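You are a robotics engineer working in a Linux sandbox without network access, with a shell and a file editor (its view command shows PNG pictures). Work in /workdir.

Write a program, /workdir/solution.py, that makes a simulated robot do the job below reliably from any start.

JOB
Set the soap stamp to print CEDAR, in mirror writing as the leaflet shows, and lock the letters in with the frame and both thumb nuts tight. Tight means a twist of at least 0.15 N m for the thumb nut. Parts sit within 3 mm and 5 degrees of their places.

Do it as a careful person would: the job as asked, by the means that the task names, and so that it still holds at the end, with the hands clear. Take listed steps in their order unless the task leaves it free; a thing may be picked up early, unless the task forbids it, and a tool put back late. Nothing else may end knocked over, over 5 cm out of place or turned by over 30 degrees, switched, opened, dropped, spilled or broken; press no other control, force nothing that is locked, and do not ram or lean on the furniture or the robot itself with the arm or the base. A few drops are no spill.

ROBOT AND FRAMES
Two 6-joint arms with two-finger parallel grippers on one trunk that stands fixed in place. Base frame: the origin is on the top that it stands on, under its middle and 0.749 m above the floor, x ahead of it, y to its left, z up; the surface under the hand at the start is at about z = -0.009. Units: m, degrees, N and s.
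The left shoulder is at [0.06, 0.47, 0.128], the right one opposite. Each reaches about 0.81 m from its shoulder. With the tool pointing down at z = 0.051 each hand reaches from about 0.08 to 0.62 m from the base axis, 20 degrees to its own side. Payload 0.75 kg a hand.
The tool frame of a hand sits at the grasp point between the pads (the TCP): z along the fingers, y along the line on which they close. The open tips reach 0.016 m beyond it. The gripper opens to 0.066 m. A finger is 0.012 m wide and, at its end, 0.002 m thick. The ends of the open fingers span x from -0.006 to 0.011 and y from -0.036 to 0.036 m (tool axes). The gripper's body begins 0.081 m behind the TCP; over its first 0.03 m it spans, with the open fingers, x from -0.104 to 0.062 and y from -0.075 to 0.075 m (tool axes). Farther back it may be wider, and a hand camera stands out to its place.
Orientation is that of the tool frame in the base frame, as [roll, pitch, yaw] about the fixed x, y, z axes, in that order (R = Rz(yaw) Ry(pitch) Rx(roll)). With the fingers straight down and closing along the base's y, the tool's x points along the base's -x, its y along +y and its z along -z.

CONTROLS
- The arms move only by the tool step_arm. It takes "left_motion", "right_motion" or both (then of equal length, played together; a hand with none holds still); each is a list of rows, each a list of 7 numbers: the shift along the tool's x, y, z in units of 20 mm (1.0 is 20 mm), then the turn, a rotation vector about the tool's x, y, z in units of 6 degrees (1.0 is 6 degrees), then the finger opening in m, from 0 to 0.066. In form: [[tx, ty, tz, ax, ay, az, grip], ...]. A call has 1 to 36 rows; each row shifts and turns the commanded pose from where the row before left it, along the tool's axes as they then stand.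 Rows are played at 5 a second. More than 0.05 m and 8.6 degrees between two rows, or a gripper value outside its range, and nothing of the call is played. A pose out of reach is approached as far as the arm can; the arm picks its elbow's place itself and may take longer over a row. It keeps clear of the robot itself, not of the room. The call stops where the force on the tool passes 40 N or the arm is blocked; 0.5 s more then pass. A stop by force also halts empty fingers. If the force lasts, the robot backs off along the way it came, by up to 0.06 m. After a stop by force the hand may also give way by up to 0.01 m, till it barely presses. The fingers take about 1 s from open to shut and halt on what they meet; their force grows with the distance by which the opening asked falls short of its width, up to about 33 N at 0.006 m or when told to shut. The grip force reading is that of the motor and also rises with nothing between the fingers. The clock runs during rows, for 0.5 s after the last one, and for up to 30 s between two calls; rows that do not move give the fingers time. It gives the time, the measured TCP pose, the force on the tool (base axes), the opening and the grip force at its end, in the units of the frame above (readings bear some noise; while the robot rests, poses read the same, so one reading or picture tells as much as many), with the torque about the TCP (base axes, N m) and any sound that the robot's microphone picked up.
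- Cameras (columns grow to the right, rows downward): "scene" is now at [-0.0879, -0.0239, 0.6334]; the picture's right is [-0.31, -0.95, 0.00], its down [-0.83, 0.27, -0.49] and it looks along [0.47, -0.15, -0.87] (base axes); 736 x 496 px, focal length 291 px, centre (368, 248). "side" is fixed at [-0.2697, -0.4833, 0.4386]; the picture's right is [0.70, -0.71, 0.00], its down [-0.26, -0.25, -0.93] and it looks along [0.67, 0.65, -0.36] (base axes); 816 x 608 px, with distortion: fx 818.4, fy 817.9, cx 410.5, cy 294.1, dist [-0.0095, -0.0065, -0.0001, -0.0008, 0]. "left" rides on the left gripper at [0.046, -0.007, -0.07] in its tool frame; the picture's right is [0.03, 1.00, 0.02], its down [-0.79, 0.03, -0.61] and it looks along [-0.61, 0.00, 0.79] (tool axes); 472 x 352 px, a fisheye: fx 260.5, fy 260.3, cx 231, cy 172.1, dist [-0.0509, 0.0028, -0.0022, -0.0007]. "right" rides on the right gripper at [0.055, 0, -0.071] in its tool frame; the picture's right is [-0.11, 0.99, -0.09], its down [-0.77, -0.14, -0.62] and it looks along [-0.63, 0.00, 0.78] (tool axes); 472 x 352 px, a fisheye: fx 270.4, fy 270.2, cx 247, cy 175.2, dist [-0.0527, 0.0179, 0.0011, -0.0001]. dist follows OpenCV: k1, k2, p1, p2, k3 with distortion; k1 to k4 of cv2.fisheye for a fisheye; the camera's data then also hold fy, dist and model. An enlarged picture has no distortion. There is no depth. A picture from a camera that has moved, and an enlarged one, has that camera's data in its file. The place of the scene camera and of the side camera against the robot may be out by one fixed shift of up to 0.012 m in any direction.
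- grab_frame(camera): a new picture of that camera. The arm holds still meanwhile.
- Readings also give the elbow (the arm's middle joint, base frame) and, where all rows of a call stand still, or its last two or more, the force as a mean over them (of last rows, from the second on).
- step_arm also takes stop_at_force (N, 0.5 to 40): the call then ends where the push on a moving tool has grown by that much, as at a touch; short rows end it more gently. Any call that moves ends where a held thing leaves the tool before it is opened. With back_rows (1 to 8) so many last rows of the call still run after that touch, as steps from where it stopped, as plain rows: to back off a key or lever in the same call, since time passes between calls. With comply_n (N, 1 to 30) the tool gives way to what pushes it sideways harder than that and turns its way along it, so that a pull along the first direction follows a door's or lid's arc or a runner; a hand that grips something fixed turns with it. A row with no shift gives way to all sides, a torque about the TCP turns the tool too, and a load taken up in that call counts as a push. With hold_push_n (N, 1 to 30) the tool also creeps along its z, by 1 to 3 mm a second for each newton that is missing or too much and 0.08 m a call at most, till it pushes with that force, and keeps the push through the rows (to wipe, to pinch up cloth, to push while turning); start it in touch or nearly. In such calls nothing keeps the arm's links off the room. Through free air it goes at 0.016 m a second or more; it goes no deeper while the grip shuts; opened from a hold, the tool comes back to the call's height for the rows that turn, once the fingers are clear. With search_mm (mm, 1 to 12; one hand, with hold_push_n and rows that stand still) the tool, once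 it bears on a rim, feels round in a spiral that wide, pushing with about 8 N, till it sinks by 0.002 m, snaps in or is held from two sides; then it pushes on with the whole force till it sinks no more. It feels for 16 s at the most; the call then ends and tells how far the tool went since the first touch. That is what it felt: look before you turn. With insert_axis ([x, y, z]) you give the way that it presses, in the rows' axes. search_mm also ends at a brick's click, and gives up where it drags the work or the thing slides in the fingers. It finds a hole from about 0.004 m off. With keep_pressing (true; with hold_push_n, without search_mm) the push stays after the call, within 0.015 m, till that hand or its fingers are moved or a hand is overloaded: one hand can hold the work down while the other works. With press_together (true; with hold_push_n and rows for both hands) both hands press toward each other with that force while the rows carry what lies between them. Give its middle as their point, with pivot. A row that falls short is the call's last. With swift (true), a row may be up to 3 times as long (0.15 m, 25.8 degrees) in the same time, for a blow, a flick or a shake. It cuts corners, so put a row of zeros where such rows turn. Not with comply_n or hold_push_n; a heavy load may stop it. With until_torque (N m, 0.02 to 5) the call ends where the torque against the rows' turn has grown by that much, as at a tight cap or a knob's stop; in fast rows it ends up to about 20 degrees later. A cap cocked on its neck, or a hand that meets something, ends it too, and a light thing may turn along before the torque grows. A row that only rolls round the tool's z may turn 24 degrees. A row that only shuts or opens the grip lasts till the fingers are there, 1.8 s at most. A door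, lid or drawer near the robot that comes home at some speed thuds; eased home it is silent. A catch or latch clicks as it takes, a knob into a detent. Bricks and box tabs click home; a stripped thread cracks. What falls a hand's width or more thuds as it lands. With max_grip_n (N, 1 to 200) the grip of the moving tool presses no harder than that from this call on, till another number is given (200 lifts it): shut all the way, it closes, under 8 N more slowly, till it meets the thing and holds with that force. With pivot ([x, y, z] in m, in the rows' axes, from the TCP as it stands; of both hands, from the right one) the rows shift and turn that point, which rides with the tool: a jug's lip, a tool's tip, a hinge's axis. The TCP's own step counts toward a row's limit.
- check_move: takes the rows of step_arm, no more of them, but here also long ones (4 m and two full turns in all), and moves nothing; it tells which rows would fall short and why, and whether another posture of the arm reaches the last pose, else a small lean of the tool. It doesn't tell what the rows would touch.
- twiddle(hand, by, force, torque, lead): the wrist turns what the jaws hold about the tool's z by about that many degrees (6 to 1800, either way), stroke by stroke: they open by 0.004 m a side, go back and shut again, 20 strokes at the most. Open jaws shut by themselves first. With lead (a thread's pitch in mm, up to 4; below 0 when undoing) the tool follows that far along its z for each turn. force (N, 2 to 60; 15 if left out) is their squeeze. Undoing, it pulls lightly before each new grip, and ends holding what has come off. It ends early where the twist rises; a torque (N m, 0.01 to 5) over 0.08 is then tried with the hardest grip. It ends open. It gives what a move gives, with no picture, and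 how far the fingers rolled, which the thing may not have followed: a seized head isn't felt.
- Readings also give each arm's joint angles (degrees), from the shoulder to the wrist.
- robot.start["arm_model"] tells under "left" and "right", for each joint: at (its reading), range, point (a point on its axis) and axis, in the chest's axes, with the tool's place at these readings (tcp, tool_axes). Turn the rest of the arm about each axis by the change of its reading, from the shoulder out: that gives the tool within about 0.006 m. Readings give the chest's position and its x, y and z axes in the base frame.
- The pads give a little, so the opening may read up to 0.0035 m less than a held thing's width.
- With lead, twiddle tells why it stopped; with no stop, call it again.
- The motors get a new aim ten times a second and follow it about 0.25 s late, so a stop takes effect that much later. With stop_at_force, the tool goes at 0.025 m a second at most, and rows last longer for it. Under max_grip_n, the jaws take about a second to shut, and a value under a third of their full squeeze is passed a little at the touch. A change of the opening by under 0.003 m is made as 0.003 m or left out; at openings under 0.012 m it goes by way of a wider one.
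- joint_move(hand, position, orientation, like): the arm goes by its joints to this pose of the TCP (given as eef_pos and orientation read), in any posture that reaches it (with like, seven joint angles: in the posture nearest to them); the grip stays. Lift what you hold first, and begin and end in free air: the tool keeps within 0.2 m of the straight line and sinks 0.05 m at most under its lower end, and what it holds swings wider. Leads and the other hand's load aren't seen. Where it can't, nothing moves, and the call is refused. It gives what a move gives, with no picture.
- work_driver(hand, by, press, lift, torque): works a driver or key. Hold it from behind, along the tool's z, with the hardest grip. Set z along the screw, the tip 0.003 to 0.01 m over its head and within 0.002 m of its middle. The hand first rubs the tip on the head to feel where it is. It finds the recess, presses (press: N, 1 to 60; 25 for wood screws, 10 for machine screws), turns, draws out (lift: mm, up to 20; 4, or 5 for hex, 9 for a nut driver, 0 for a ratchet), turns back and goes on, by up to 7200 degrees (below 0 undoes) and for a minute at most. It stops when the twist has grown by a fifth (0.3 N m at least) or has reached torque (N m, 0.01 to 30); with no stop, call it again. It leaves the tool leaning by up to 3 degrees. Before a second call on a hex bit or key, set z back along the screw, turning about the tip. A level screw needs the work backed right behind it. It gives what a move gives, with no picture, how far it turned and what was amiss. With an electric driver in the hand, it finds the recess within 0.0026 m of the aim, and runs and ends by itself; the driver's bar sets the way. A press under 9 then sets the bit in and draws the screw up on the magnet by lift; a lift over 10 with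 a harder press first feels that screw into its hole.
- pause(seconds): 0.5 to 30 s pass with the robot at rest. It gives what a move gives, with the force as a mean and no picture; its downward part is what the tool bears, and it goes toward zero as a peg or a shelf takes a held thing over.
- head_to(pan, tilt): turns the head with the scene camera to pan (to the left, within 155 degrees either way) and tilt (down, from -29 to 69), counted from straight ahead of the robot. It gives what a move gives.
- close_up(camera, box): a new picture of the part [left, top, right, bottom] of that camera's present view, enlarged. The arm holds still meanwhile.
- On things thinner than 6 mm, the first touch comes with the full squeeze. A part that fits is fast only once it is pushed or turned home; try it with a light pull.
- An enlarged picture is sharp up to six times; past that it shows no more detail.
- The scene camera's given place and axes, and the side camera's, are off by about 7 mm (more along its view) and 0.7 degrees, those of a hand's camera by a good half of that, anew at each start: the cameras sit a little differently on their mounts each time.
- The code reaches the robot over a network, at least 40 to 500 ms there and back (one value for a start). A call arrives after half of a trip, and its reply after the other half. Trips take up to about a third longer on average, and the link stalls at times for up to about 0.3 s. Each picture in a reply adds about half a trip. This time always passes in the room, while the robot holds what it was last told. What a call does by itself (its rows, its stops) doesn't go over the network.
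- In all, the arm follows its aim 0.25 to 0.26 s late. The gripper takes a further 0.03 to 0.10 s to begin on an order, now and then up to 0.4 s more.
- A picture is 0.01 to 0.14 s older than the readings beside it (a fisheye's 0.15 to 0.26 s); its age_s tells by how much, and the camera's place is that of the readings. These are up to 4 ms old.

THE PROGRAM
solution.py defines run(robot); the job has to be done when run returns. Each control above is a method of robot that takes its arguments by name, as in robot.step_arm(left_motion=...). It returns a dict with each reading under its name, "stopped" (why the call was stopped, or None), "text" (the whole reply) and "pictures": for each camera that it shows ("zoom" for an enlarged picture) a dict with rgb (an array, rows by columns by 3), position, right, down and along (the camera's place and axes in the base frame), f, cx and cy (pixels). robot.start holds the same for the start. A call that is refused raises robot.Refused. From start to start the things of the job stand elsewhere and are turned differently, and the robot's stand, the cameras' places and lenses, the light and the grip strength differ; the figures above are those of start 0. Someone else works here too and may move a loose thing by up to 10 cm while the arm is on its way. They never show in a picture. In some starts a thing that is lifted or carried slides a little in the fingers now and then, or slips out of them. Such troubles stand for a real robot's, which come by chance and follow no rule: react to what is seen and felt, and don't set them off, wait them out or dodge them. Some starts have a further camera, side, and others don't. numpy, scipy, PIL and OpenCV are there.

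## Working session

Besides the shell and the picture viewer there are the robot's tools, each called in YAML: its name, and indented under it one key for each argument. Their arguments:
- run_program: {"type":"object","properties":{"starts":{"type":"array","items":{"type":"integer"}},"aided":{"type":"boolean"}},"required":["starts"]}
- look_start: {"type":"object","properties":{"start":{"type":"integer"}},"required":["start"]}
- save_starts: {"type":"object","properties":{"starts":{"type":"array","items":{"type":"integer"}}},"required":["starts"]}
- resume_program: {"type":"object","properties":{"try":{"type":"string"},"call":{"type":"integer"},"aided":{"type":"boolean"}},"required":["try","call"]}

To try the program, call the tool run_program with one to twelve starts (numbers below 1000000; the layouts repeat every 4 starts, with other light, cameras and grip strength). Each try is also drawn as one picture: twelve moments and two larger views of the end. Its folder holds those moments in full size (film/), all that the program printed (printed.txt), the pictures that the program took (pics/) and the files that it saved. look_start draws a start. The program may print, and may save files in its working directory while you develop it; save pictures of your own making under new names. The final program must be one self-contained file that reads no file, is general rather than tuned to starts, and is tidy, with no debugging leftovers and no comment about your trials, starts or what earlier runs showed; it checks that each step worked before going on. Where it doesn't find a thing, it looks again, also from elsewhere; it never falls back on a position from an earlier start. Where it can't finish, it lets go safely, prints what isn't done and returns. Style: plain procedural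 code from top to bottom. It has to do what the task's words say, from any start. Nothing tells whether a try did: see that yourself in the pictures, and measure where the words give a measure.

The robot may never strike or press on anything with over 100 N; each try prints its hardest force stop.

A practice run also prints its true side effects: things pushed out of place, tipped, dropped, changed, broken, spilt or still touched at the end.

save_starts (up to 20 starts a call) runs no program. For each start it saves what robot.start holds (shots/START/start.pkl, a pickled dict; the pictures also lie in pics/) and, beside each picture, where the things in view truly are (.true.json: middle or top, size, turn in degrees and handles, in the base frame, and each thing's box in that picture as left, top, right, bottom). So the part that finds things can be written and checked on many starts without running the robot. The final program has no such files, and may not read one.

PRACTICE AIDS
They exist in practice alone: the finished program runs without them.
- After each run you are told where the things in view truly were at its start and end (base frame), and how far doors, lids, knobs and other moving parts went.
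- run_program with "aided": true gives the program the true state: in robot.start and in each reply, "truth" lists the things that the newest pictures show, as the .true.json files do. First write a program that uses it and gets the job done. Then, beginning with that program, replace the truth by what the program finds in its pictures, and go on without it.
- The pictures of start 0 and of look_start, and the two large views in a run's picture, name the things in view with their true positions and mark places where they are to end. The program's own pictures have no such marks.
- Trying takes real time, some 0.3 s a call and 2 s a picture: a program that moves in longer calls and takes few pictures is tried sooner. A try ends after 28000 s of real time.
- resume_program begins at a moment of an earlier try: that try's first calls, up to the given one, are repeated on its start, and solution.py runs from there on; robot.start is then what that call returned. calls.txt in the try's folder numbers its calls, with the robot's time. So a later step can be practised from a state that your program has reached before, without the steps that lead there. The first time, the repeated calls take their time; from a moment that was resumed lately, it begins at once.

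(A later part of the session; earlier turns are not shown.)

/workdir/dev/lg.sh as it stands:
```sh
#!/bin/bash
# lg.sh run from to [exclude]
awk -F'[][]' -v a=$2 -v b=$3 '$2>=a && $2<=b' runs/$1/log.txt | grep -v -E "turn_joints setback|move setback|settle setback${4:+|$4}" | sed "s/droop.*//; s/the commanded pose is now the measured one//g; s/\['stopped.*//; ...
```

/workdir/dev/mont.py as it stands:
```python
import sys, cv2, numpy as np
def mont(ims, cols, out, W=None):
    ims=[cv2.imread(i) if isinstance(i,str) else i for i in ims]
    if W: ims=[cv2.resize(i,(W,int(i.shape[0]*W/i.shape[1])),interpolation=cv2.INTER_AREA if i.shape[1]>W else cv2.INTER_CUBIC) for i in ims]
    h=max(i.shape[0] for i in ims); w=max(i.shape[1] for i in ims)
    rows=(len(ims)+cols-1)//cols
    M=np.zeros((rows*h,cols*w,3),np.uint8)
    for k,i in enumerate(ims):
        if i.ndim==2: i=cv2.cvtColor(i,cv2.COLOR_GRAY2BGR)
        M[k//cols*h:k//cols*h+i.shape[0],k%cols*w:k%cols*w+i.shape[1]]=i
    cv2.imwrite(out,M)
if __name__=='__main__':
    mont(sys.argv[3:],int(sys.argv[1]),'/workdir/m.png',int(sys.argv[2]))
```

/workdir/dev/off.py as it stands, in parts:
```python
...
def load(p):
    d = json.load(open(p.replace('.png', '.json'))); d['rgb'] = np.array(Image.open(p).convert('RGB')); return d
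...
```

run_program:
  starts: [20,21,22,23,24,25,26,27]

```text
start 20: the program ran to its end; ended at 1030 s after 516 calls; force stops 0; side effects: none; picture: runs/023_start20/film.png
truly, at the start (base frame, m): stamp type holder middle [0.281, 0.026, 0.019], turned -107.0 degrees; letter r block middle [0.31, 0.158, 0.017], turned -57.0 degrees; letter a block middle [0.265, -0.122, 0.017], turned 119.0 degrees; letter d block middle [0.256, -0.176, 0.017], turned 78.0 degrees; letter e block middle [0.37, 0.213, 0.017], turned 83.0 degrees; letter c block middle [0.327, -0.139, 0.017], turned 162.0 degrees; keeper frame middle [0.377, 0.002, 0.01], turned 91.0 degrees; thumb nut middle [0.417, 0.154, 0.006], turned 110.0 degrees; thumb nut middle [0.359, -0.161, 0.006], turned -36.0 degrees; letter m block middle [0.31, -0.188, 0.017], turned -99.0 degrees; letter t block middle [0.361, 0.155, 0.017], turned -99.0 degrees; letter l block middle [0.304, 0.223, 0.017], turned -98.0 degrees; soap stamp kit board middle [0.332, 0.015, -0.001], turned -99.0 degrees; leaflet middle [0.606, 0.051, 0.124], turned -98.0 degrees
truly, at the end (base frame, m): stamp type holder middle [0.281, 0.026, 0.019], turned -107.0 degrees; letter r block middle [0.292, 0.061, 0.03], turned -107.0 degrees; letter a block middle [0.287, 0.043, 0.03], turned -107.0 degrees; letter d block middle [0.281, 0.025, 0.03], turned -107.0 degrees; letter e block middle [0.276, 0.007, 0.03], turned -107.0 degrees; letter c block middle [0.27, -0.011, 0.03], turned -107.0 degrees; keeper frame middle [0.281, 0.026, 0.026], turned 73.0 degrees; thumb nut middle [0.3, 0.087, 0.035], turned 117.0 degrees; thumb nut middle [0.262, -0.036, 0.035], turned -129.0 degrees;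 letter l block middle [0.304, 0.223, 0.017], turned -98.0 degrees; letter m block middle [0.31, -0.188, 0.017], turned -99.0 degrees; letter t block middle [0.361, 0.155, 0.017], turned -99.0 degrees
The stamp is set to CEDAR, with the frame on and both nuts tight.
calls 516 real 1279 cpu 49

start 21: the program ran to its end; ended at 1199 s after 515 calls; force stops 0; side effects: none; picture: runs/023_start21/film.png
truly, at the start (base frame, m): stamp type holder middle [0.253, 0.128, 0.021], turned -98.0 degrees; letter r block middle [0.272, -0.016, 0.019], turned 74.0 degrees; letter a block middle [0.244, 0.229, 0.019], turned 59.0 degrees; letter d block middle [0.306, 0.287, 0.019], turned 2.0 degrees; letter e block middle [0.267, -0.052, 0.019], turned -21.0 degrees; letter c block middle [0.348, 0.012, 0.019], turned -168.0 degrees; keeper frame middle [0.357, 0.129, 0.014], turned 89.0 degrees; thumb nut middle [0.353, 0.283, 0.009], turned -70.0 degrees; thumb nut middle [0.408, 0.011, 0.009], turned -127.0 degrees; letter m block middle [0.344, -0.05, 0.019], turned -83.0 degrees; soap stamp kit board middle [0.314, 0.124, 0.003], turned -83.0 degrees; letter t block middle [0.308, 0.249, 0.019], turned -83.0 degrees; letter l block middle [0.23, 0.292, 0.019], turned -83.0 degrees; leaflet middle [0.597, 0.15, 0.128], turned -89.0 degrees
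truly, at the end (base frame, m): stamp type holder middle [0.255, 0.128, 0.021], turned -102.0 degrees; letter r block middle [0.262, 0.161, 0.031], turned -102.0 degrees; letter a block middle [0.259, 0.145, 0.031], turned -102.0 degrees; letter d block middle [0.255, 0.129, 0.031], turned -102.0 degrees; letter e block middle [0.252, 0.113, 0.031], turned -102.0 degrees; letter c block middle [0.248, 0.096, 0.031], turned -104.0 degrees; keeper frame middle [0.255, 0.127, 0.027], turned 78.0 degrees; thumb nut middle [0.267, 0.183, 0.035], turned 61.0 degrees; thumb nut middle [0.243, 0.073, 0.035], turned 11.0 degrees; letter l block middle [0.23, 0.292, 0.019], turned -83.0 degrees; letter t block middle [0.308, 0.25, 0.019], turned -83.0 degrees; soap stamp kit board middle [0.314, 0.124, 0.003], turned -83.0 degrees; letter m block middle [0.344, -0.05, 0.019], turned -83.0 degrees; leaflet middle [0.597, 0.15, 0.128], turned -89.0 degrees
Setback: not all parts were found
The stamp is set to CEDAR, with the frame on and both nuts tight.
calls 515 real 1601 cpu 64

start 22: the program ran to its end; ended at 1096 s after 483 calls; force stops 0; side effects: none; picture: runs/023_start22/film.png
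truly, at the start (base frame, m): stamp type holder middle [0.228, 0.082, 0.021], turned -78.0 degrees; letter r block middle [0.25, -0.029, 0.02], turned -24.0 degrees; letter a block middle [0.213, 0.232, 0.02], turned -156.0 degrees; letter d block middle [0.24, -0.075, 0.02], turned 151.0 degrees; letter e block middle [0.287, 0.282, 0.02], turned -45.0 degrees; letter c block middle [0.316, -0.037, 0.02], turned -34.0 degrees; keeper frame middle [0.335, 0.1, 0.013], turned -92.0 degrees; thumb nut middle [0.347, 0.241, 0.009], turned 154.0 degrees; thumb nut middle [0.385, -0.041, 0.009], turned -154.0 degrees; letter m block middle [0.311, -0.095, 0.02], turned -84.0 degrees; soap stamp kit board middle [0.283, 0.093, 0.002], turned -84.0 degrees; letter l block middle [0.201, 0.276, 0.02], turned -84.0 degrees; letter t block middle [0.277, 0.228, 0.02], turned -84.0 degrees; leaflet middle [0.541, 0.176, 0.127], turned -85.0 degrees
truly, at the end (base frame, m): stamp type holder middle [0.227, 0.082, 0.021], turned -79.0 degrees; letter r block middle [0.22, 0.118, 0.033], turned -79.0 degrees; letter a block middle [0.224, 0.099, 0.033], turned -79.0 degrees; letter d block middle [0.227, 0.081, 0.033], turned -79.0 degrees; letter e block middle [0.231, 0.062, 0.033], turned -79.0 degrees; letter c block middle [0.235, 0.044, 0.033], turned -79.0 degrees; keeper frame middle [0.228, 0.081, 0.029], turned -79.0 degrees; thumb nut middle [0.215, 0.145, 0.038], turned 29.0 degrees; thumb nut middle [0.24, 0.018, 0.038], turned 9.0 degrees; letter l block middle [0.201, 0.276, 0.02], turned -84.0 degrees; letter t block middle [0.277, 0.228, 0.02], turned -84.0 degrees; letter m block middle [0.311, -0.095, 0.02], turned -84.0 degrees; soap stamp kit board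 middle [0.283, 0.093, 0.002], turned -84.0 degrees; leaflet middle [0.541, 0.176, 0.127], turned -85.0 degrees
The stamp is set to CEDAR, with the frame on and both nuts tight.
calls 483 real 1260 cpu 49

start 23: the program ran to its end; ended at 1221 s after 575 calls; force stops 0; side effects: none; picture: runs/023_start23/film.png
truly, at the start (base frame, m): stamp type holder middle [0.302, -0.005, 0.018], turned -99.0 degrees; letter r block middle [0.324, 0.126, 0.017], turned -129.0 degrees; letter a block middle [0.277, -0.18, 0.017], turned -142.0 degrees; letter d block middle [0.36, -0.132, 0.017], turned -109.0 degrees; letter e block middle [0.287, -0.117, 0.017], turned 3.0 degrees; letter c block middle [0.392, 0.173, 0.017], turned -168.0 degrees; keeper frame middle [0.4, -0.003, 0.01], turned 80.0 degrees; thumb nut middle [0.432, 0.14, 0.005], turned 129.0 degrees; thumb nut middle [0.4, -0.16, 0.005], turned 11.0 degrees; letter t block middle [0.375, 0.132, 0.017], turned -96.0 degrees; letter l block middle [0.315, 0.193, 0.017], turned -96.0 degrees; soap stamp kit board middle [0.354, 0.001, -0.002], turned -96.0 degrees; letter m block middle [0.342, -0.186, 0.017], turned -96.0 degrees; leaflet middle [0.614, -0.002, 0.123], turned -93.0 degrees
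truly, at the end (base frame, m): stamp type holder middle [0.301, -0.005, 0.018], turned -100.0 degrees; letter r block middle [0.308, 0.032, 0.029], turned -100.0 degrees; letter a block middle [0.305, 0.014, 0.029], turned -100.0 degrees; letter d block middle [0.301, -0.005, 0.029], turned -100.0 degrees; letter e block middle [0.298, -0.023, 0.029], turned -100.0 degrees; letter c block middle [0.295, -0.042, 0.029], turned -100.0 degrees; keeper frame middle [0.302, -0.004, 0.025], turned -100.0 degrees; thumb nut middle [0.313, 0.059, 0.035], turned -137.0 degrees; thumb nut middle [0.29, -0.068, 0.035], turned -17.0 degrees; letter l block middle [0.315, 0.193, 0.017], turned -96.0 degrees; letter m block middle [0.342, -0.186, 0.017], turned -96.0 degrees; letter t block middle [0.375, 0.132, 0.017], turned -96.0 degrees
Setback: nut 2 is not where it was
The stamp is set to CEDAR, with the frame on and both nuts tight.
calls 575 real 1447 cpu 54

start 24: the program ran to its end; ended at 977 s after 511 calls; force stops 0; side effects: none; picture: runs/023_start24/film.png
truly, at the start (base frame, m): stamp type holder middle [0.281, 0.026, 0.019], turned -107.0 degrees; letter r block middle [0.31, 0.158, 0.017], turned -57.0 degrees; letter a block middle [0.265, -0.122, 0.017], turned 119.0 degrees; letter d block middle [0.256, -0.176, 0.017], turned 78.0 degrees; letter e block middle [0.37, 0.213, 0.017], turned 83.0 degrees; letter c block middle [0.327, -0.139, 0.017], turned 162.0 degrees; keeper frame middle [0.377, 0.002, 0.01], turned 91.0 degrees; thumb nut middle [0.417, 0.154, 0.006], turned 110.0 degrees; thumb nut middle [0.359, -0.161, 0.006], turned -36.0 degrees; letter t block middle [0.361, 0.155, 0.017], turned -99.0 degrees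; letter l block middle [0.304, 0.223, 0.017], turned -98.0 degrees; soap stamp kit board middle [0.332, 0.015, -0.001], turned -99.0 degrees; letter m block middle [0.31, -0.188, 0.017], turned -99.0 degrees; leaflet middle [0.606, 0.051, 0.124], turned -98.0 degrees
truly, at the end (base frame, m): stamp type holder middle [0.281, 0.026, 0.019], turned -107.0 degrees; letter r block middle [0.291, 0.061, 0.03], turned -107.0 degrees; letter a block middle [0.286, 0.043, 0.03], turned -107.0 degrees; letter d block middle [0.281, 0.025, 0.03], turned -107.0 degrees; letter e block middle [0.275, 0.007, 0.03], turned -107.0 degrees; letter c block middle [0.27, -0.011, 0.03], turned -107.0 degrees; keeper frame middle [0.281, 0.027, 0.026], turned 74.0 degrees; thumb nut middle [0.299, 0.088, 0.035], turned 113.0 degrees; thumb nut middle [0.262, -0.036, 0.035], turned -109.0 degrees; letter l block middle [0.304, 0.223, 0.017], turned -98.0 degrees; letter m block middle [0.31, -0.188, 0.017], turned -99.0 degrees; letter t block middle [0.361, 0.155, 0.017], turned -99.0 degrees
The stamp is set to CEDAR, with the frame on and both nuts tight.
calls 511 real 1171 cpu 49

start 25: the program ran to its end; ended at 1355 s after 628 calls; force stops 0; side effects: none; picture: runs/023_start25/film.png
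truly, at the start (base frame, m): stamp type holder middle [0.253, 0.128, 0.021], turned -98.0 degrees; letter r block middle [0.272, -0.016, 0.019], turned 74.0 degrees; letter a block middle [0.244, 0.229, 0.019], turned 59.0 degrees; letter d block middle [0.306, 0.287, 0.019], turned 2.0 degrees; letter e block middle [0.267, -0.052, 0.019], turned -21.0 degrees; letter c block middle [0.348, 0.012, 0.019], turned -168.0 degrees; keeper frame middle [0.357, 0.129, 0.014], turned 89.0 degrees; thumb nut middle [0.353, 0.283, 0.009], turned -70.0 degrees; thumb nut middle [0.408, 0.011, 0.009], turned -127.0 degrees; letter m block middle [0.344, -0.05, 0.019], turned -83.0 degrees; soap stamp kit board middle [0.314, 0.124, 0.003], turned -83.0 degrees; letter t block middle [0.308, 0.249, 0.019], turned -83.0 degrees; letter l block middle [0.23, 0.292, 0.019], turned -83.0 degrees; leaflet middle [0.597, 0.15, 0.128], turned -89.0 degrees
truly, at the end (base frame, m): stamp type holder middle [0.251, 0.129, 0.021], turned -100.0 degrees; letter r block middle [0.256, 0.162, 0.031], turned -100.0 degrees; letter a block middle [0.254, 0.146, 0.031], turned -100.0 degrees; letter d block middle [0.251, 0.13, 0.031], turned -100.0 degrees; letter e block middle [0.248, 0.114, 0.031], turned -100.0 degrees; letter c block middle [0.245, 0.097, 0.031], turned -102.0 degrees; keeper frame middle [0.25, 0.129, 0.027], turned 80.0 degrees; thumb nut middle [0.26, 0.184, 0.035], turned 62.0 degrees; thumb nut middle [0.241, 0.073, 0.035], turned 45.0 degrees; letter l block middle [0.23, 0.291, 0.019], turned -83.0 degrees; letter t block middle [0.307, 0.249, 0.019], turned -83.0 degrees; soap stamp kit board middle [0.313, 0.125, 0.003], turned -83.0 degrees; letter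 m block middle [0.344, -0.051, 0.019], turned -83.0 degrees; leaflet middle [0.597, 0.15, 0.128], turned -89.0 degrees
Setback: D is not seen in the fingers
The stamp is set to CEDAR, with the frame on and both nuts tight.
calls 628 real 1892 cpu 75

start 26: the program ran to its end; ended at 1150 s after 552 calls; force stops 0; side effects: none; picture: runs/023_start26/film.png
truly, at the start (base frame, m): stamp type holder middle [0.228, 0.082, 0.021], turned -78.0 degrees; letter r block middle [0.25, -0.029, 0.02], turned -24.0 degrees; letter a block middle [0.213, 0.232, 0.02], turned -156.0 degrees; letter d block middle [0.24, -0.075, 0.02], turned 151.0 degrees; letter e block middle [0.287, 0.282, 0.02], turned -45.0 degrees; letter c block middle [0.316, -0.037, 0.02], turned -34.0 degrees; keeper frame middle [0.335, 0.1, 0.013], turned -92.0 degrees; thumb nut middle [0.347, 0.241, 0.009], turned 154.0 degrees; thumb nut middle [0.385, -0.041, 0.009], turned -154.0 degrees; letter t block middle [0.277, 0.228, 0.02], turned -84.0 degrees; letter l block middle [0.201, 0.276, 0.02], turned -84.0 degrees; leaflet middle [0.541, 0.176, 0.127], turned -85.0 degrees; letter m block middle [0.311, -0.095, 0.02], turned -84.0 degrees; soap stamp kit board middle [0.283, 0.093, 0.002], turned -84.0 degrees
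truly, at the end (base frame, m): stamp type holder middle [0.228, 0.083, 0.021], turned -78.0 degrees; letter r block middle [0.221, 0.119, 0.033], turned -79.0 degrees; letter a block middle [0.225, 0.1, 0.033], turned -79.0 degrees; letter d block middle [0.228, 0.082, 0.033], turned -79.0 degrees; letter e block middle [0.232, 0.063, 0.033], turned -79.0 degrees; letter c block middle [0.236, 0.045, 0.033], turned -79.0 degrees; keeper frame middle [0.228, 0.082, 0.029], turned -79.0 degrees; thumb nut middle [0.215, 0.146, 0.038], turned 55.0 degrees; thumb nut middle [0.241, 0.019, 0.038], turned 8.0 degrees; letter l block middle [0.201, 0.276, 0.02], turned -84.0 degrees; letter t block middle [0.277, 0.228, 0.02], turned -84.0 degrees; letter m block middle [0.311, -0.095, 0.02], turned -84.0 degrees; soap stamp kit board middle [0.283, 0.093, 0.002], turned -84.0 degrees; leaflet middle [0.541, 0.176, 0.127], turned -85.0 degrees
Setback: A slipped out of the fingers
Setback: nut 1 is not where it was
The stamp is set to CEDAR, with the frame on and both nuts tight.
calls 552 real 1343 cpu 57

start 27: the program ran to its end; ended at 1416 s after 769 calls; force stops 0; side effects: none; picture: runs/023_start27/film.png
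truly, at the start (base frame, m): stamp type holder middle [0.302, -0.005, 0.018], turned -99.0 degrees; letter r block middle [0.324, 0.126, 0.017], turned -129.0 degrees; letter a block middle [0.277, -0.18, 0.017], turned -142.0 degrees; letter d block middle [0.36, -0.132, 0.017], turned -109.0 degrees; letter e block middle [0.287, -0.117, 0.017], turned 3.0 degrees; letter c block middle [0.392, 0.173, 0.017], turned -168.0 degrees; keeper frame middle [0.4, -0.003, 0.01], turned 80.0 degrees; thumb nut middle [0.432, 0.14, 0.005], turned 129.0 degrees; thumb nut middle [0.4, -0.16, 0.005], turned 11.0 degrees; letter t block middle [0.375, 0.132, 0.017], turned -96.0 degrees; letter l block middle [0.315, 0.193, 0.017], turned -96.0 degrees; soap stamp kit board middle [0.354, 0.001, -0.002], turned -96.0 degrees; letter m block middle [0.342, -0.186, 0.017], turned -96.0 degrees; leaflet middle [0.614, -0.002, 0.123], turned -93.0 degrees
truly, at the end (base frame, m): stamp type holder middle [0.302, -0.008, 0.018], turned -99.0 degrees; letter r block middle [0.308, 0.028, 0.029], turned -99.0 degrees; letter a block middle [0.305, 0.01, 0.029], turned -99.0 degrees; letter d block middle [0.302, -0.009, 0.029], turned -99.0 degrees; letter e block middle [0.299, -0.028, 0.029], turned -99.0 degrees; letter c block middle [0.296, -0.046, 0.029], turned -99.0 degrees; keeper frame middle [0.303, -0.007, 0.025], turned -99.0 degrees; thumb nut middle [0.312, 0.056, 0.035], turned -151.0 degrees; thumb nut middle [0.292, -0.072, 0.035], turned -16.0 degrees; letter l block middle [0.315, 0.191, 0.017], turned -96.0 degrees; letter m block middle [0.342, -0.188, 0.017], turned -96.0 degrees; letter t block middle [0.375, 0.131, 0.017], turned -96.0 degrees
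Setback: R is not seen in the fingers
Setback: R is not seen in the fingers
The stamp is set to CEDAR, with the frame on and both nuts tight.
calls 769 real 1876 cpu 83
```

```bash
cd /workdir; for s in 21 23 25 26 27; do echo == $s; grep -n -E "setback|ready|DEBUG" runs/023_start$s/log.txt | cut -c1-200; done; grep -h ready runs/023_start2[024]/log.txt | cut -c1-220; grep -h -E "HOLDS" runs/023_start*/log.txt | tr '\n' ';'
```

```text
== 21
1:[10] get_ready setback not all parts were found
10:[36] ready 1.0291114748783057 ['holder', 'frame', 'nut 1', 'nut 2', 'C', 'E', 'D', 'A', 'R', 'T', 'L', 'M'] [1.6, 1.65, 1.65, 1.7, 1.77, 1.63, 1.77, 0.0, 1.65, 1.69, 1.72, 1.58, 1.68, 1.64, 1.75, 1
== 23
9:[28] ready 1.175020043168452 ['holder', 'frame', 'nut 1', 'nut 2', 'C', 'E', 'D', 'A', 'R', 'T', 'L', 'M'] [1.51, 1.72, 1.64, 1.71, 1.71, 1.68, 1.64, 1.69, 1.69, 1.7, 1.59] 68
364:[431] sight setback nut 2 is not where it was
365:[431] do_step setback nut 2 is not where it was
== 25
9:[28] ready 1.0146036818063882 ['holder', 'frame', 'nut 1', 'nut 2', 'C', 'E', 'D', 'A', 'R', 'T', 'L', 'M'] [1.59, 1.69, 1.67, 1.68, 1.76, 1.69, 1.77, 1.67, 1.68, 1.67, 1.64] 64
113:[145] look setback D is not seen in the fingers
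114:[145] do_step setback D is not seen in the fingers
== 26
9:[28] ready 1.173745795897364 ['holder', 'frame', 'nut 1', 'nut 2', 'C', 'E', 'D', 'A', 'R', 'T', 'L', 'M'] [1.68, 1.72, 1.68, 1.69, 1.56, 1.77, 1.73, 1.75, 1.72, 1.76, 1.68] 70
142:[171] turn_joints setback A slipped out of the fingers
143:[171] move setback A slipped out of the fingers
144:[171] do_step setback A slipped out of the fingers
274:[292] sight setback nut 1 is not where it was
275:[292] do_step setback nut 1 is not where it was
== 27
9:[28] ready 1.1752677150183124 ['holder', 'frame', 'nut 1', 'nut 2', 'C', 'E', 'D', 'A', 'R', 'T', 'L', 'M'] [1.57, 1.65, 1.61, 1.72, 1.75, 1.7, 1.78, 1.73, 1.76, 1.77, 1.64] 66
216:[286] look setback R is not seen in the fingers
217:[286] do_step setback R is not seen in the fingers
263:[364] look setback R is not seen in the fingers
264:[364] do_step setback R is not seen in the fingers
[28] ready 1.1652104286611378 ['holder', 'frame', 'nut 1', 'nut 2', 'C', 'E', 'D', 'A', 'R', 'T', 'L', 'M'] [1.64, 1.72, 1.52, 1.73, 1.65, 1.7, 1.76, 1.72, 1.74, 1.77, 1.75] 68
[28] ready 1.1672399047133146 ['holder', 'frame', 'nut 1', 'nut 2', 'C', 'E', 'D', 'A', 'R', 'T', 'L', 'M'] [1.63, 1.71, 1.67, 1.67, 1.61, 1.69, 1.68, 1.69, 1.65, 1.68, 1.65] 76
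[28] ready 1.1716912098045984 ['holder', 'frame', 'nut 1', 'nut 2', 'C', 'E', 'D', 'A', 'R', 'T', 'L', 'M'] [1.68, 1.66, 1.5, 1.76, 1.68, 1.76, 1.73, 1.68, 1.69, 1.72, 1.68] 68
[303] HOLDS True [3.2, -4.9, -4.2];[450] HOLDS True [3.7, 9.1, -4.5];[298] HOLDS True [1.0, -3.6, -0.4];[403] HOLDS True [3.1, -4.9, -5.0];[284] HOLDS True [2.9, 9.3, 2.4];[398] HOLDS True [-0.5, -2.2, -4.8];[331] HOLDS True [0.9, -0.9, -3.2];[472] HOLDS False None;[489] HOLDS True [2.2, 3.9, -4.9];[308] HOLDS True [1.2, 0.0, -4.2];[421] HOLDS True [2.8, 6.1, -5.1];[395] HOLDS True [-2.8, 3.6, -2.9];[513] HOLDS True [0.4, -0.3, -3.1];[334] HOLDS True [1.0, -4.8, -0.6];[476] HOLDS True [2.9, 9.9, 2.6];[564] HOLDS True [4.2, -7.2, -1.5];[675] HOLDS True [5.2, 7.6, -4.1];
```

```bash
cd /workdir && dev/lg.sh 023_start25 128 165 "move" | cut -c1-170; echo; dev/lg.sh 023_start27 262 300 "move" | cut -c1-170;  dev/lg.sh 023_start27 345 372 "move" | cut -c1-170; python3 dev/mont.py 3 1500 runs/023_start25/v0145.jpg runs/023_start27/v0286.jpg runs/023_start27/v0364.jpg
```

```text
[128] settle 2 calls 0.95 [ 1.18 1.44 0.09 0.14 -0.14 -0. ]
[139] settle 10 calls 1.11 [-0.8 1.75 0.63 0.09 0.29 0.14]
[144] settle 4 calls 0.97 [-1.26 1.3 -0.03 -0.03 0.06 -0.02]
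[145] grip False [-0.37 -0.09 -4.99 -0.22 3.79 0.44]
[145] look setback D is not seen in the fingers
[145] do_step setback D is not seen in the fingers
[152] stamp 0.77 [ 0.56 -0.06 0.03]
[152] CHECKPOINT 152 267
[154] grip True [ 8.43 -0.14 6.03 -0.36 -27.27 0.33]
[155] settle 0 calls 1.19 [ 1.21 2.23 4.75 0.34 -0.15 -0.14]
[158] sink 3 3.83 [103.34 -4.52 2.33 -0.67 1.31 -52.22] [-1.3, 3.7, 13.6]
[159] fingers 29.7 gap 29.8 0.1

[264] settle 2 calls 0.81 [ 1.07 1.14 0.13 0.25 -0.06 -0.08]
[277] settle 12 calls 1.35 [-1.68 1.86 0.54 0.23 0.15 0.41]
[285] settle 7 calls 0.9 [ 1.51 0.92 2.18 0.46 -0.29 0.1 ]
[286] grip False [-0.87 0.29 -1.02 0.45 0.68 0.65]
[286] look setback R is not seen in the fingers
[286] do_step setback R is not seen in the fingers
[293] stamp 0.95 [ 0.79 0.06 -0.01]
[293] CHECKPOINT 293 514
[295] grip True [ 8.61 1.26 5.04 0.7 -33.87 0.6 ]
[296] settle 0 calls 0.48 [ 2.02 1.34 1.43 0.27 -0.41 -0.05]
[297] sink 1 0.3 [-127.22 -24.65 -1.2 -1.25 0.37 -50.92] [-0.8, 3.6, 1.4]
[298] fingers 32.6 gap 32.8 0.1
[353] settle 14 calls 2.04 [-1.92 2.98 -0.59 0.04 0.04 0.46]
[354] grip True [-1.66 -1.02 4.18 -1.46 19.33 -1.13]
[354] look holder 0.91 trim [-0.27 1.53 0.56 -0.06 -0.06 0.04] held 0.68 [-44.73 0.81 32.06 -2.85 19.08 -1.7 ]
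[360] settle 6 calls 0.55 [ 1.13 0.97 6.1 0.87 -0.89 0.09]
[363] sink 3 1.86 [-37.66 0.27 21.37 0.5 -0.53 -0.1 ] [-0.5, 8.5, 5.9]
[364] grip False [-1.66 -1.02 4.18 -1.46 19.33 -1.13]
[364] look setback R is not seen in the fingers
[364] do_step setback R is not seen in the fingers
[372] stamp 0.91 [1.75 0.12 0. ]
[372] CHECKPOINT 372 730
```

View /workdir/m.png

```text
read_image /workdir/m.png failed: ret.returncode=1, ret.stderr=b'convert: the picture is 4500x1500 pixels; each side may be at most 4096\n'
```

```bash
cd /workdir && python3 dev/mont.py 3 520 runs/023_start25/v0145.jpg runs/023_start27/v0286.jpg runs/023_start27/v0364.jpg; dev/lg.sh 023_start25 108 145 | cut -c1-170; echo; dev/lg.sh 023_start27 250 286 | cut -c1-170;  dev/lg.sh 023_start27 325 354 | cut -c1-170
```

```text
[108] look holder 0.9 trim [ 0.78 -0.46 -3.23 0.28 -0.05 0.07]
[108] inspect {'C': [33.8, 0.1, 0.1], 'E': [17.4, 0.1, 0.3]}
[108] DONE E True 38
[113] stamp 0.95 [ 0.06 0.04 -0. ]
[113] CHECKPOINT 113 184
[113] PLAN D left goals 1 w 19.8 from [290.2 286.05 0. ] tilt 0 head -178 lean 0 to [239.03 129.38 11.36] tilt 0 head 82 lean 0
[114] move [ 0.34 0.9 0.75 0.02 -0.32 0.07] 
[115] sight D 0.98 [289.68 287.69 3.05 -0. 0.02 2.2 ]
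[116] move [ 1.87 -2.74 1.11 -0.53 -0.37 0.31] 
[116] settle 0 calls 0.84 [ 1.87 -2.74 1.11 -0.53 -0.37 0.31]
[117] sight D 0.99 [290.33 287.59 2.38 -0.05 0.01 2.33]
[118] move [ 1.87 -0.24 0.19 -0.1 -0.31 0.02] 
[118] settle 0 calls 0.6 [ 1.87 -0.24 0.19 -0.1 -0.31 0.02]
[119] settle 1 calls 0.55 [-0.35 0.21 -0.77 0.28 0.46 -0.39]
[120] fingers 0 gap 19.7 22.8
[121] move [-2.41 1.25 1.74 -0.03 0.19 0.11] 
[122] move [-0.82 0.7 0.7 0.18 0.06 -0.42] 
[123] move [-0.84 0.19 0.84 -0.09 0.28 0.15] 
[124] move [-1.9 -1.94 -4.6 0.02 0.87 -0.1 ] 
[125] grip True [-0.37 -0.09 -4.99 -0.22 3.79 0.44]
[125] look holder 0.92 trim [ 0.97 0.44 -2.52 -0.09 0.11 -0.02] held 0.95 [-5.89 -1.19 39.59 -0.28 4.55 0.32]
[126] move [ 3.07 2.76 1.61 0.59 -0.66 0.08] 
[128] settle 2 calls 0.95 [ 1.18 1.44 0.09 0.14 -0.14 -0. ]
[129] move [ 4.1 2.42 5.06 0.24 -0.76 0.04] 
[139] settle 10 calls 1.11 [-0.8 1.75 0.63 0.09 0.29 0.14]
[140] move [-1. 1.82 1.25 0.19 0.07 -0.08] 
[144] settle 4 calls 0.97 [-1.26 1.3 -0.03 -0.03 0.06 -0.02]
[145] grip False [-0.37 -0.09 -4.99 -0.22 3.79 0.44]
[145] look setback D is not seen in the fingers
[145] do_step setback D is not seen in the fingers

[250] move [ 0.51 1.92 1.81 0.62 -0.03 0.02] 
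[251] sight R 0.96 [ 326.62 118.04 0.46 0.07 0.11 -128.98]
[252] move [ 0.14 -0.62 0.92 0.09 -0.06 0.17] 
[252] settle 0 calls 0.28 [ 0.14 -0.62 0.92 0.09 -0.06 0.17]
[253] sight R 0.98 [ 326.78 118.05 0.12 0.27 0.24 -129.2 ]
[254] move [-0.87 1.5 -0.5 0.08 0.13 -0.18] 
[254] settle 0 calls 0.55 [-0.87 1.5 -0.5 0.08 0.13 -0.18]
[255] settle 1 calls 0.95 [ 1.02 0.96 0.94 0.14 -0.33 0.02]
[256] fingers 0 gap 22.6 22.8
[257] move [-1.09 -3.58 -3.31 -0.86 0.31 0.14] 
[258] move [-0.24 -2. -1.03 -0.43 -0.02 -0.31] 
[259] move [-0.43 -1.34 -1.01 -0.13 0.03 -0.08] 
[260] move [-1.1 -0.46 -2.4 -0.03 0.29 -0.17] 
[261] grip True [-0.87 0.29 -1.02 0.45 0.68 0.65]
[261] look holder 0.9 trim [-0.24 -0.03 0.5 -0.06 -0.06 0.09] held 0.92 [-43.25 -0.36 55.39 0.48 0.93 0.57]
[262] move [ 2.38 0.84 -0.19 0.18 -0.42 0.19] 
[264] settle 2 calls 0.81 [ 1.07 1.14 0.13 0.25 -0.06 -0.08]
[265] move [ 4.3 2.03 5.57 0.42 -0.89 -0.04] 
[277] settle 12 calls 1.35 [-1.68 1.86 0.54 0.23 0.15 0.41]
[278] move [-4.39 2.12 -3.3 0.05 0.52 0.38] 
[285] settle 7 calls 0.9 [ 1.51 0.92 2.18 0.46 -0.29 0.1 ]
[286] grip False [-0.87 0.29 -1.02 0.45 0.68 0.65]
[286] look setback R is not seen in the fingers
[286] do_step setback R is not seen in the fingers
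[338] settle 14 calls 1.6 [-1.81 2.31 -0.73 -0.25 0.21 0.12]
[339] move [-2.56 2.64 0.59 -0.02 0.11 0.28] 
[353] settle 14 calls 2.04 [-1.92 2.98 -0.59 0.04 0.04 0.46]
[354] grip True [-1.66 -1.02 4.18 -1.46 19.33 -1.13]
[354] look holder 0.91 trim [-0.27 1.53 0.56 -0.06 -0.06 0.04] held 0.68 [-44.73 0.81 32.06 -2.85 19.08 -1.7 ]
```

View /workdir/m.png

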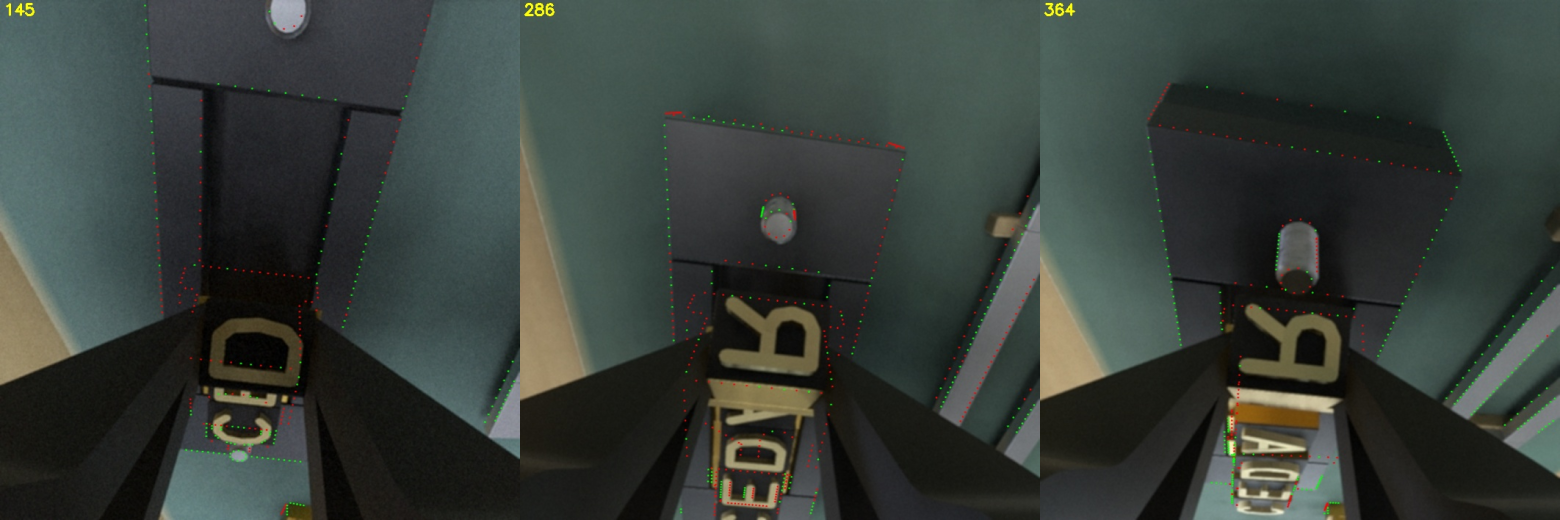

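```bash
cd /workdir && cat > dev/an9.py <<'EOF'
import pickle, glob, numpy as np
np.set_printoptions(precision=2, suppress=True, linewidth=200)
for f in sorted(glob.glob('runs/023_start*/joints.pkl')):
    R = pickle.load(open(f, 'rb'))
    for hand in ('left', 'right'):
        rs = [r for r in R if r[1] == hand]
        out = []
        for j in (0, 1, 2, 3, 4):
            P, M = [], []
            for a, b in zip(rs, rs[1:]):
                if b[0] - a[0] > 2: continue
                moved = b[4][j] - a[4][j]; off = b[4][j] - b[3][j]
                if b[2][j] > 0 and moved > 0.15: P.append(off)
                if b[2][j] < 0 and moved < -0.15: M.append(off)
            out.append(f"j{j} +{np.median(P):5.2f}({np.std(P):.2f}) -{np.median(M):5.2f}({np.std(M):.2f})")
        print(f[9:16], hand[0], ' | '.join(out))
EOF
python3 dev/an9.py; python3 - <<'EOF'
import pickle, numpy as np
np.set_printoptions(precision=2, suppress=True, linewidth=200)
R = pickle.load(open('/workdir/runs/023_start27/joints.pkl', 'rb'))
p=None
for r in R:
    if 256<=r[0]<=286: print(r[0], 'turn', r[2], 'moved', r[4]-p[4], 'off', r[4]-r[3], 'droop', r[5][:5])
    p=r
EOF
```

```text
start20 l j0 +-0.09(0.11) - 0.07(0.07) | j1 + 0.34(0.23) - 1.92(0.22) | j2 + 0.16(0.26) - 0.90(0.27) | j3 +-0.14(0.12) - 0.05(0.13) | j4 +-0.18(0.25) - 0.28(0.26)
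start20 r j0 +-0.10(0.12) - 0.10(0.08) | j1 + 0.22(0.15) - 1.80(0.30) | j2 + 0.16(0.32) - 0.90(0.33) | j3 +-0.12(0.12) - 0.03(0.14) | j4 +-0.31(0.25) - 0.22(0.25)
start21 l j0 +-0.11(0.14) - 0.06(0.19) | j1 + 0.21(0.17) - 1.56(0.33) | j2 + 0.06(0.32) - 0.93(0.33) | j3 +-0.16(0.14) - 0.06(0.12) | j4 +-0.11(0.25) - 0.17(0.27)
start21 r j0 +-0.13(0.00) --0.02(0.09) | j1 + 0.41(0.22) - 2.17(0.00) | j2 +-0.10(0.32) - 1.19(0.00) | j3 + 0.03(0.15) - 0.09(0.00) | j4 +-0.38(0.00) - 0.34(0.05)
start22 l j0 +-0.10(0.08) - 0.01(0.13) | j1 + 0.26(0.13) - 1.59(0.39) | j2 + 0.04(0.21) - 0.85(0.23) | j3 +-0.08(0.12) - 0.11(0.12) | j4 +-0.12(0.21) - 0.29(0.20)
start22 r j0 +-0.03(0.08) - 0.12(0.07) | j1 + 0.31(0.13) - 2.20(0.21) | j2 + 0.06(0.27) - 0.92(0.43) | j3 +-0.10(0.14) - 0.11(0.07) | j4 +-0.08(0.26) - 0.28(0.17)
start23 l j0 +-0.09(0.06) - 0.18(0.08) | j1 + 0.33(0.23) - 2.04(0.27) | j2 + 0.11(0.33) - 0.99(0.28) | j3 +-0.10(0.13) - 0.01(0.12) | j4 +-0.24(0.21) - 0.20(0.24)
start23 r j0 +-0.16(0.09) - 0.12(0.12) | j1 + 0.38(0.23) - 2.11(0.30) | j2 + 0.04(0.29) - 0.83(0.33) | j3 +-0.12(0.13) - 0.07(0.12) | j4 +-0.09(0.26) - 0.19(0.24)
start24 l j0 +-0.11(0.10) - 0.09(0.10) | j1 + 0.35(0.16) - 1.97(0.31) | j2 + 0.04(0.20) - 0.73(0.27) | j3 +-0.13(0.12) - 0.06(0.15) | j4 +-0.14(0.23) - 0.30(0.20)
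start24 r j0 +-0.05(0.07) - 0.17(0.09) | j1 + 0.40(0.21) - 1.99(0.28) | j2 + 0.03(0.28) - 0.73(0.33) | j3 +-0.14(0.16) - 0.12(0.10) | j4 +-0.17(0.24) - 0.27(0.23)
start25 l j0 +-0.07(0.11) - 0.10(0.10) | j1 + 0.23(0.19) - 1.60(0.33) | j2 +-0.06(0.24) - 0.89(0.25) | j3 +-0.12(0.20) - 0.07(0.13) | j4 +-0.14(0.20) - 0.27(0.25)
start25 r j0 + 0.01(0.00) - 0.20(0.01) | j1 + 0.52(0.00) - 1.96(0.26) | j2 +-0.23(0.17) - 0.55(0.00) | j3 +-0.12(0.00) --0.17(0.00) | j4 + 0.02(0.00) - 0.32(0.04)
start26 l j0 +-0.05(0.15) - 0.05(0.14) | j1 + 0.22(0.17) - 1.52(0.43) | j2 + 0.10(0.16) - 0.87(0.35) | j3 +-0.12(0.13) - 0.14(0.13) | j4 +-0.21(0.24) - 0.15(0.18)
start26 r j0 + 0.05(0.09) - 0.15(0.10) | j1 + 0.62(0.23) - 2.35(0.42) | j2 + 0.17(0.65) - 0.73(0.75) | j3 +-0.10(0.12) - 0.03(0.11) | j4 +-0.21(0.44) - 0.01(0.42)
start27 l j0 +-0.15(0.39) - 0.14(0.36) | j1 + 0.41(0.38) - 2.01(0.27) | j2 +-0.08(0.34) - 0.87(0.33) | j3 +-0.15(0.34) - 0.10(0.22) | j4 +-0.16(0.25) - 0.29(0.38)
start27 r j0 +-0.00(0.09) - 0.11(0.13) | j1 + 0.32(0.27) - 1.95(0.36) | j2 + 0.07(0.35) - 0.90(0.53) | j3 +-0.18(0.13) - 0.08(0.11) | j4 +-0.17(0.37) - 0.18(0.27)
257 turn [-0.   -1.05 -0.88 -0.    1.93  0.  ] moved [ 0.02 -0.76 -0.51 -0.08  2.22  0.2 ] off [ 0.15  2.02  0.87  0.09 -0.21  0.14] droop [ 0.03  1.14  0.46 -0.09 -0.  ]
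258 turn [-0.02 -1.75 -1.73  0.08  2.57 -0.2 ] moved [-0.06 -1.72 -1.56  0.22  2.79 -0.59] off [ 0.13  1.92  0.93 -0.17 -0.16 -0.11] droop [ 0.01  1.16  0.55 -0.01  0.12]
259 turn [ 0.03 -1.97 -2.87 -0.14  4.43  0.4 ] moved [ 0.02 -2.06 -2.53 -0.13  4.31  0.3 ] off [-0.14  1.82  1.19  0.21 -0.38 -0.26] droop [-0.03  1.11  0.74 -0.01  0.05]
260 turn [  7.41  13.36 -21.82  -0.03   8.36  37.6 ] moved [  7.44  13.44 -21.48  -0.19   8.19  37.5 ] off [-0.13  0.44  1.38  0.06 -0.5  -0.33] droop [-0.01  1.15  0.93 -0.1  -0.04]
262 turn [-0.23  0.43 -0.05  0.97 -0.81 -1.  ] moved [-0.19  0.56 -0.23  1.1  -1.2  -0.81] off [ 0.17  0.53  1.04 -0.19 -0.05  0.15] droop [ 0.01  1.22  0.82 -0.03 -0.25]
263 turn [ 0.    0.    0.   -0.2   0.57  0.  ] moved [ 0.02  0.   -0.01 -0.19  1.09 -0.19] off [ 0.03  1.22  0.81  0.2  -0.11 -0.24] droop [ 0.02  1.22  0.82 -0.02  0.04]
264 turn [ 0.   0.   0.   0.  -0.5  0. ] moved [-0.    0.01 -0.07 -0.1  -0.79 -0.  ] off [ 0.02  1.23  0.75 -0.12  0.13 -0.23] droop [ 0.02  1.23  0.78 -0.08 -0.12]
265 turn [-0.05  0.45  1.66  0.17 -1.91 -0.03] moved [-0.03  0.31  0.82  0.39 -1.88 -0.1 ] off [ 0.18  0.33 -0.36 -0.07  0.29 -0.18] droop [ 0.06  1.15  0.43  0.05 -0.1 ]
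266 turn [ 0.    0.    0.9  -0.24  0.    0.  ] moved [-0.01 -0.07  0.1  -0.11  0.08  0.2 ] off [ 0.05  1.07 -0.67  0.4  -0.02 -0.07] droop [ 0.05  1.11  0.08  0.12 -0.06]
267 turn [0.   0.26 0.66 0.   0.   0.  ] moved [-0.17 -0.13  0.42 -0.09  0.03 -0.1 ] off [-0.11 -0.04 -0.47  0.03 -0.03 -0.18] droop [-0.12  0.81 -0.06  0.07 -0.05]
268 turn [0.14 0.54 0.   0.   0.2  0.  ] moved [ 0.02  0.02 -0.01 -0.08  0.18  0.  ] off [-0.38 -0.45 -0.07 -0.01 -0.44 -0.14] droop [-0.21  0.46 -0.06  0.03 -0.06]
269 turn [0.16 0.52 0.   0.   0.   0.  ] moved [ 0.01  0.05 -0.01 -0.01  0.01 -0.01] off [-0.5  -0.76 -0.08  0.02 -0.04 -0.15] droop [-0.32  0.2  -0.07  0.02 -0.05]
270 turn [0.15 0.48 0.   0.   0.   0.  ] moved [-0.04  0.36 -0.01 -0.22  0.17  0.  ] off [-0.65 -0.67 -0.08 -0.2   0.12 -0.14] droop [-0.45  0.13 -0.07 -0.22  0.26]
271 turn [0.17 0.13 0.   0.27 0.   0.  ] moved [-0.01  0.02 -0.    0.01 -0.01  0.11] off [-0.78 -0.73 -0.07 -0.7   0.25 -0.04] droop [-0.58 -0.   -0.07 -0.36  0.25]
272 turn [0.21 0.   0.   0.21 0.   0.  ] moved [ 0.02  0.01 -0.02  0.    0.07  0.19] off [-0.91  0.01 -0.1  -0.79  0.32  0.11] droop [-0.72  0.   -0.09 -0.48  0.29]
273 turn [ 0.28  0.    0.21  0.   -0.39  0.  ] moved [-0.01 -0.08  0.21 -0.01 -0.16  0.1 ] off [-1.15 -0.07 -0.39 -0.48  0.91  0.19] droop [-0.91 -0.04 -0.09 -0.48  0.42]
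274 turn [ 0.3   0.    0.    0.   -0.24  0.  ] moved [-0.01 -0.08  0.14 -0.01 -0.28 -0.1 ] off [-1.36 -0.12  0.06 -0.49  0.76  0.04] droop [-1.11 -0.09 -0.01 -0.49  0.4 ]
275 turn [0.32 0.   0.   0.   0.   0.  ] moved [ 0.   -0.06  0.1   0.   -0.13 -0.1 ] off [-1.56 -0.15  0.09 -0.48  0.27 -0.01] droop [-1.31 -0.12  0.05 -0.49  0.33]
276 turn [0.31 0.   0.   0.   0.   0.  ] moved [0. 0. 0. 0. 0. 0.] off [-1.76 -0.12  0.05 -0.49  0.33  0.03] droop [-1.5  -0.12  0.05 -0.49  0.33]
277 turn [0.31 0.   0.   0.   0.   0.  ] moved [ 0.01  0.03 -0.03 -0.    0.01  0.09] off [-1.93 -0.09  0.02 -0.49  0.34  0.12] droop [-1.5  -0.1   0.03 -0.49  0.34]
278 turn [ 0.16  0.66  1.06  0.29 -1.69 -0.34] moved [-0.18  0.73  1.59 -0.08 -1.92 -0.2 ] off [-1.97 -0.78  0.26 -1.08  0.49  0.35] droop [-1.5  -0.06  0.32 -0.74  0.21]
279 turn [ 0.5   0.   -0.64  0.    0.35  0.  ] moved [ 0.1   0.14 -0.27  0.01  0.41 -0.09] off [-2.04  0.07  0.99 -0.73 -0.11  0.07] droop [-1.5   0.01  0.52 -0.74  0.24]
280 turn [ 0.39  0.   -0.47  0.    0.    0.  ] moved [ 0.    0.18 -0.34 -0.    0.38  0.1 ] off [-2.03  0.19  0.96 -0.74  0.62  0.21] droop [-1.5   0.36  0.6  -0.74  0.59]
281 turn [ 0.4  -0.35  0.    0.   -0.47  0.  ] moved [-0.01 -0.11  0.04 -0.11 -0.37 -0.01] off [-2.04  1.35  0.63 -0.85  1.07  0.16] droop [-1.5   0.49  0.62 -0.8   0.65]
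282 turn [ 0.28 -0.25  0.    0.4   0.    0.  ] moved [-0.03 -0.    0.02  0.1  -0.08 -0.1 ] off [-1.95  1.49  0.64 -1.33  0.57  0.07] droop [-1.5   0.71  0.63 -0.97  0.6 ]
283 turn [ 0.44 -0.26  0.    0.    0.    0.  ] moved [-0.03 -0.   -0.    0.1  -0.    0.1 ] off [-2.11  1.72  0.63 -0.87  0.6   0.21] droop [-1.5   0.93  0.63 -0.92  0.6 ]
284 turn [ 0.43 -0.26  0.    0.    0.    0.  ] moved [ 0.   -0.01 -0.   -0.    0.   -0.  ] off [-2.07  1.93  0.63 -0.92  0.61  0.17] droop [-1.5   1.15  0.63 -0.92  0.61]
285 turn [ 0.43 -0.25  0.    0.    0.    0.  ] moved [ 0.41 -0.47 -0.05  0.09 -0.35  0.1 ] off [-1.67  1.68  0.58 -0.82  0.25  0.27] droop [-1.5   1.03  0.6  -0.87  0.26]
```

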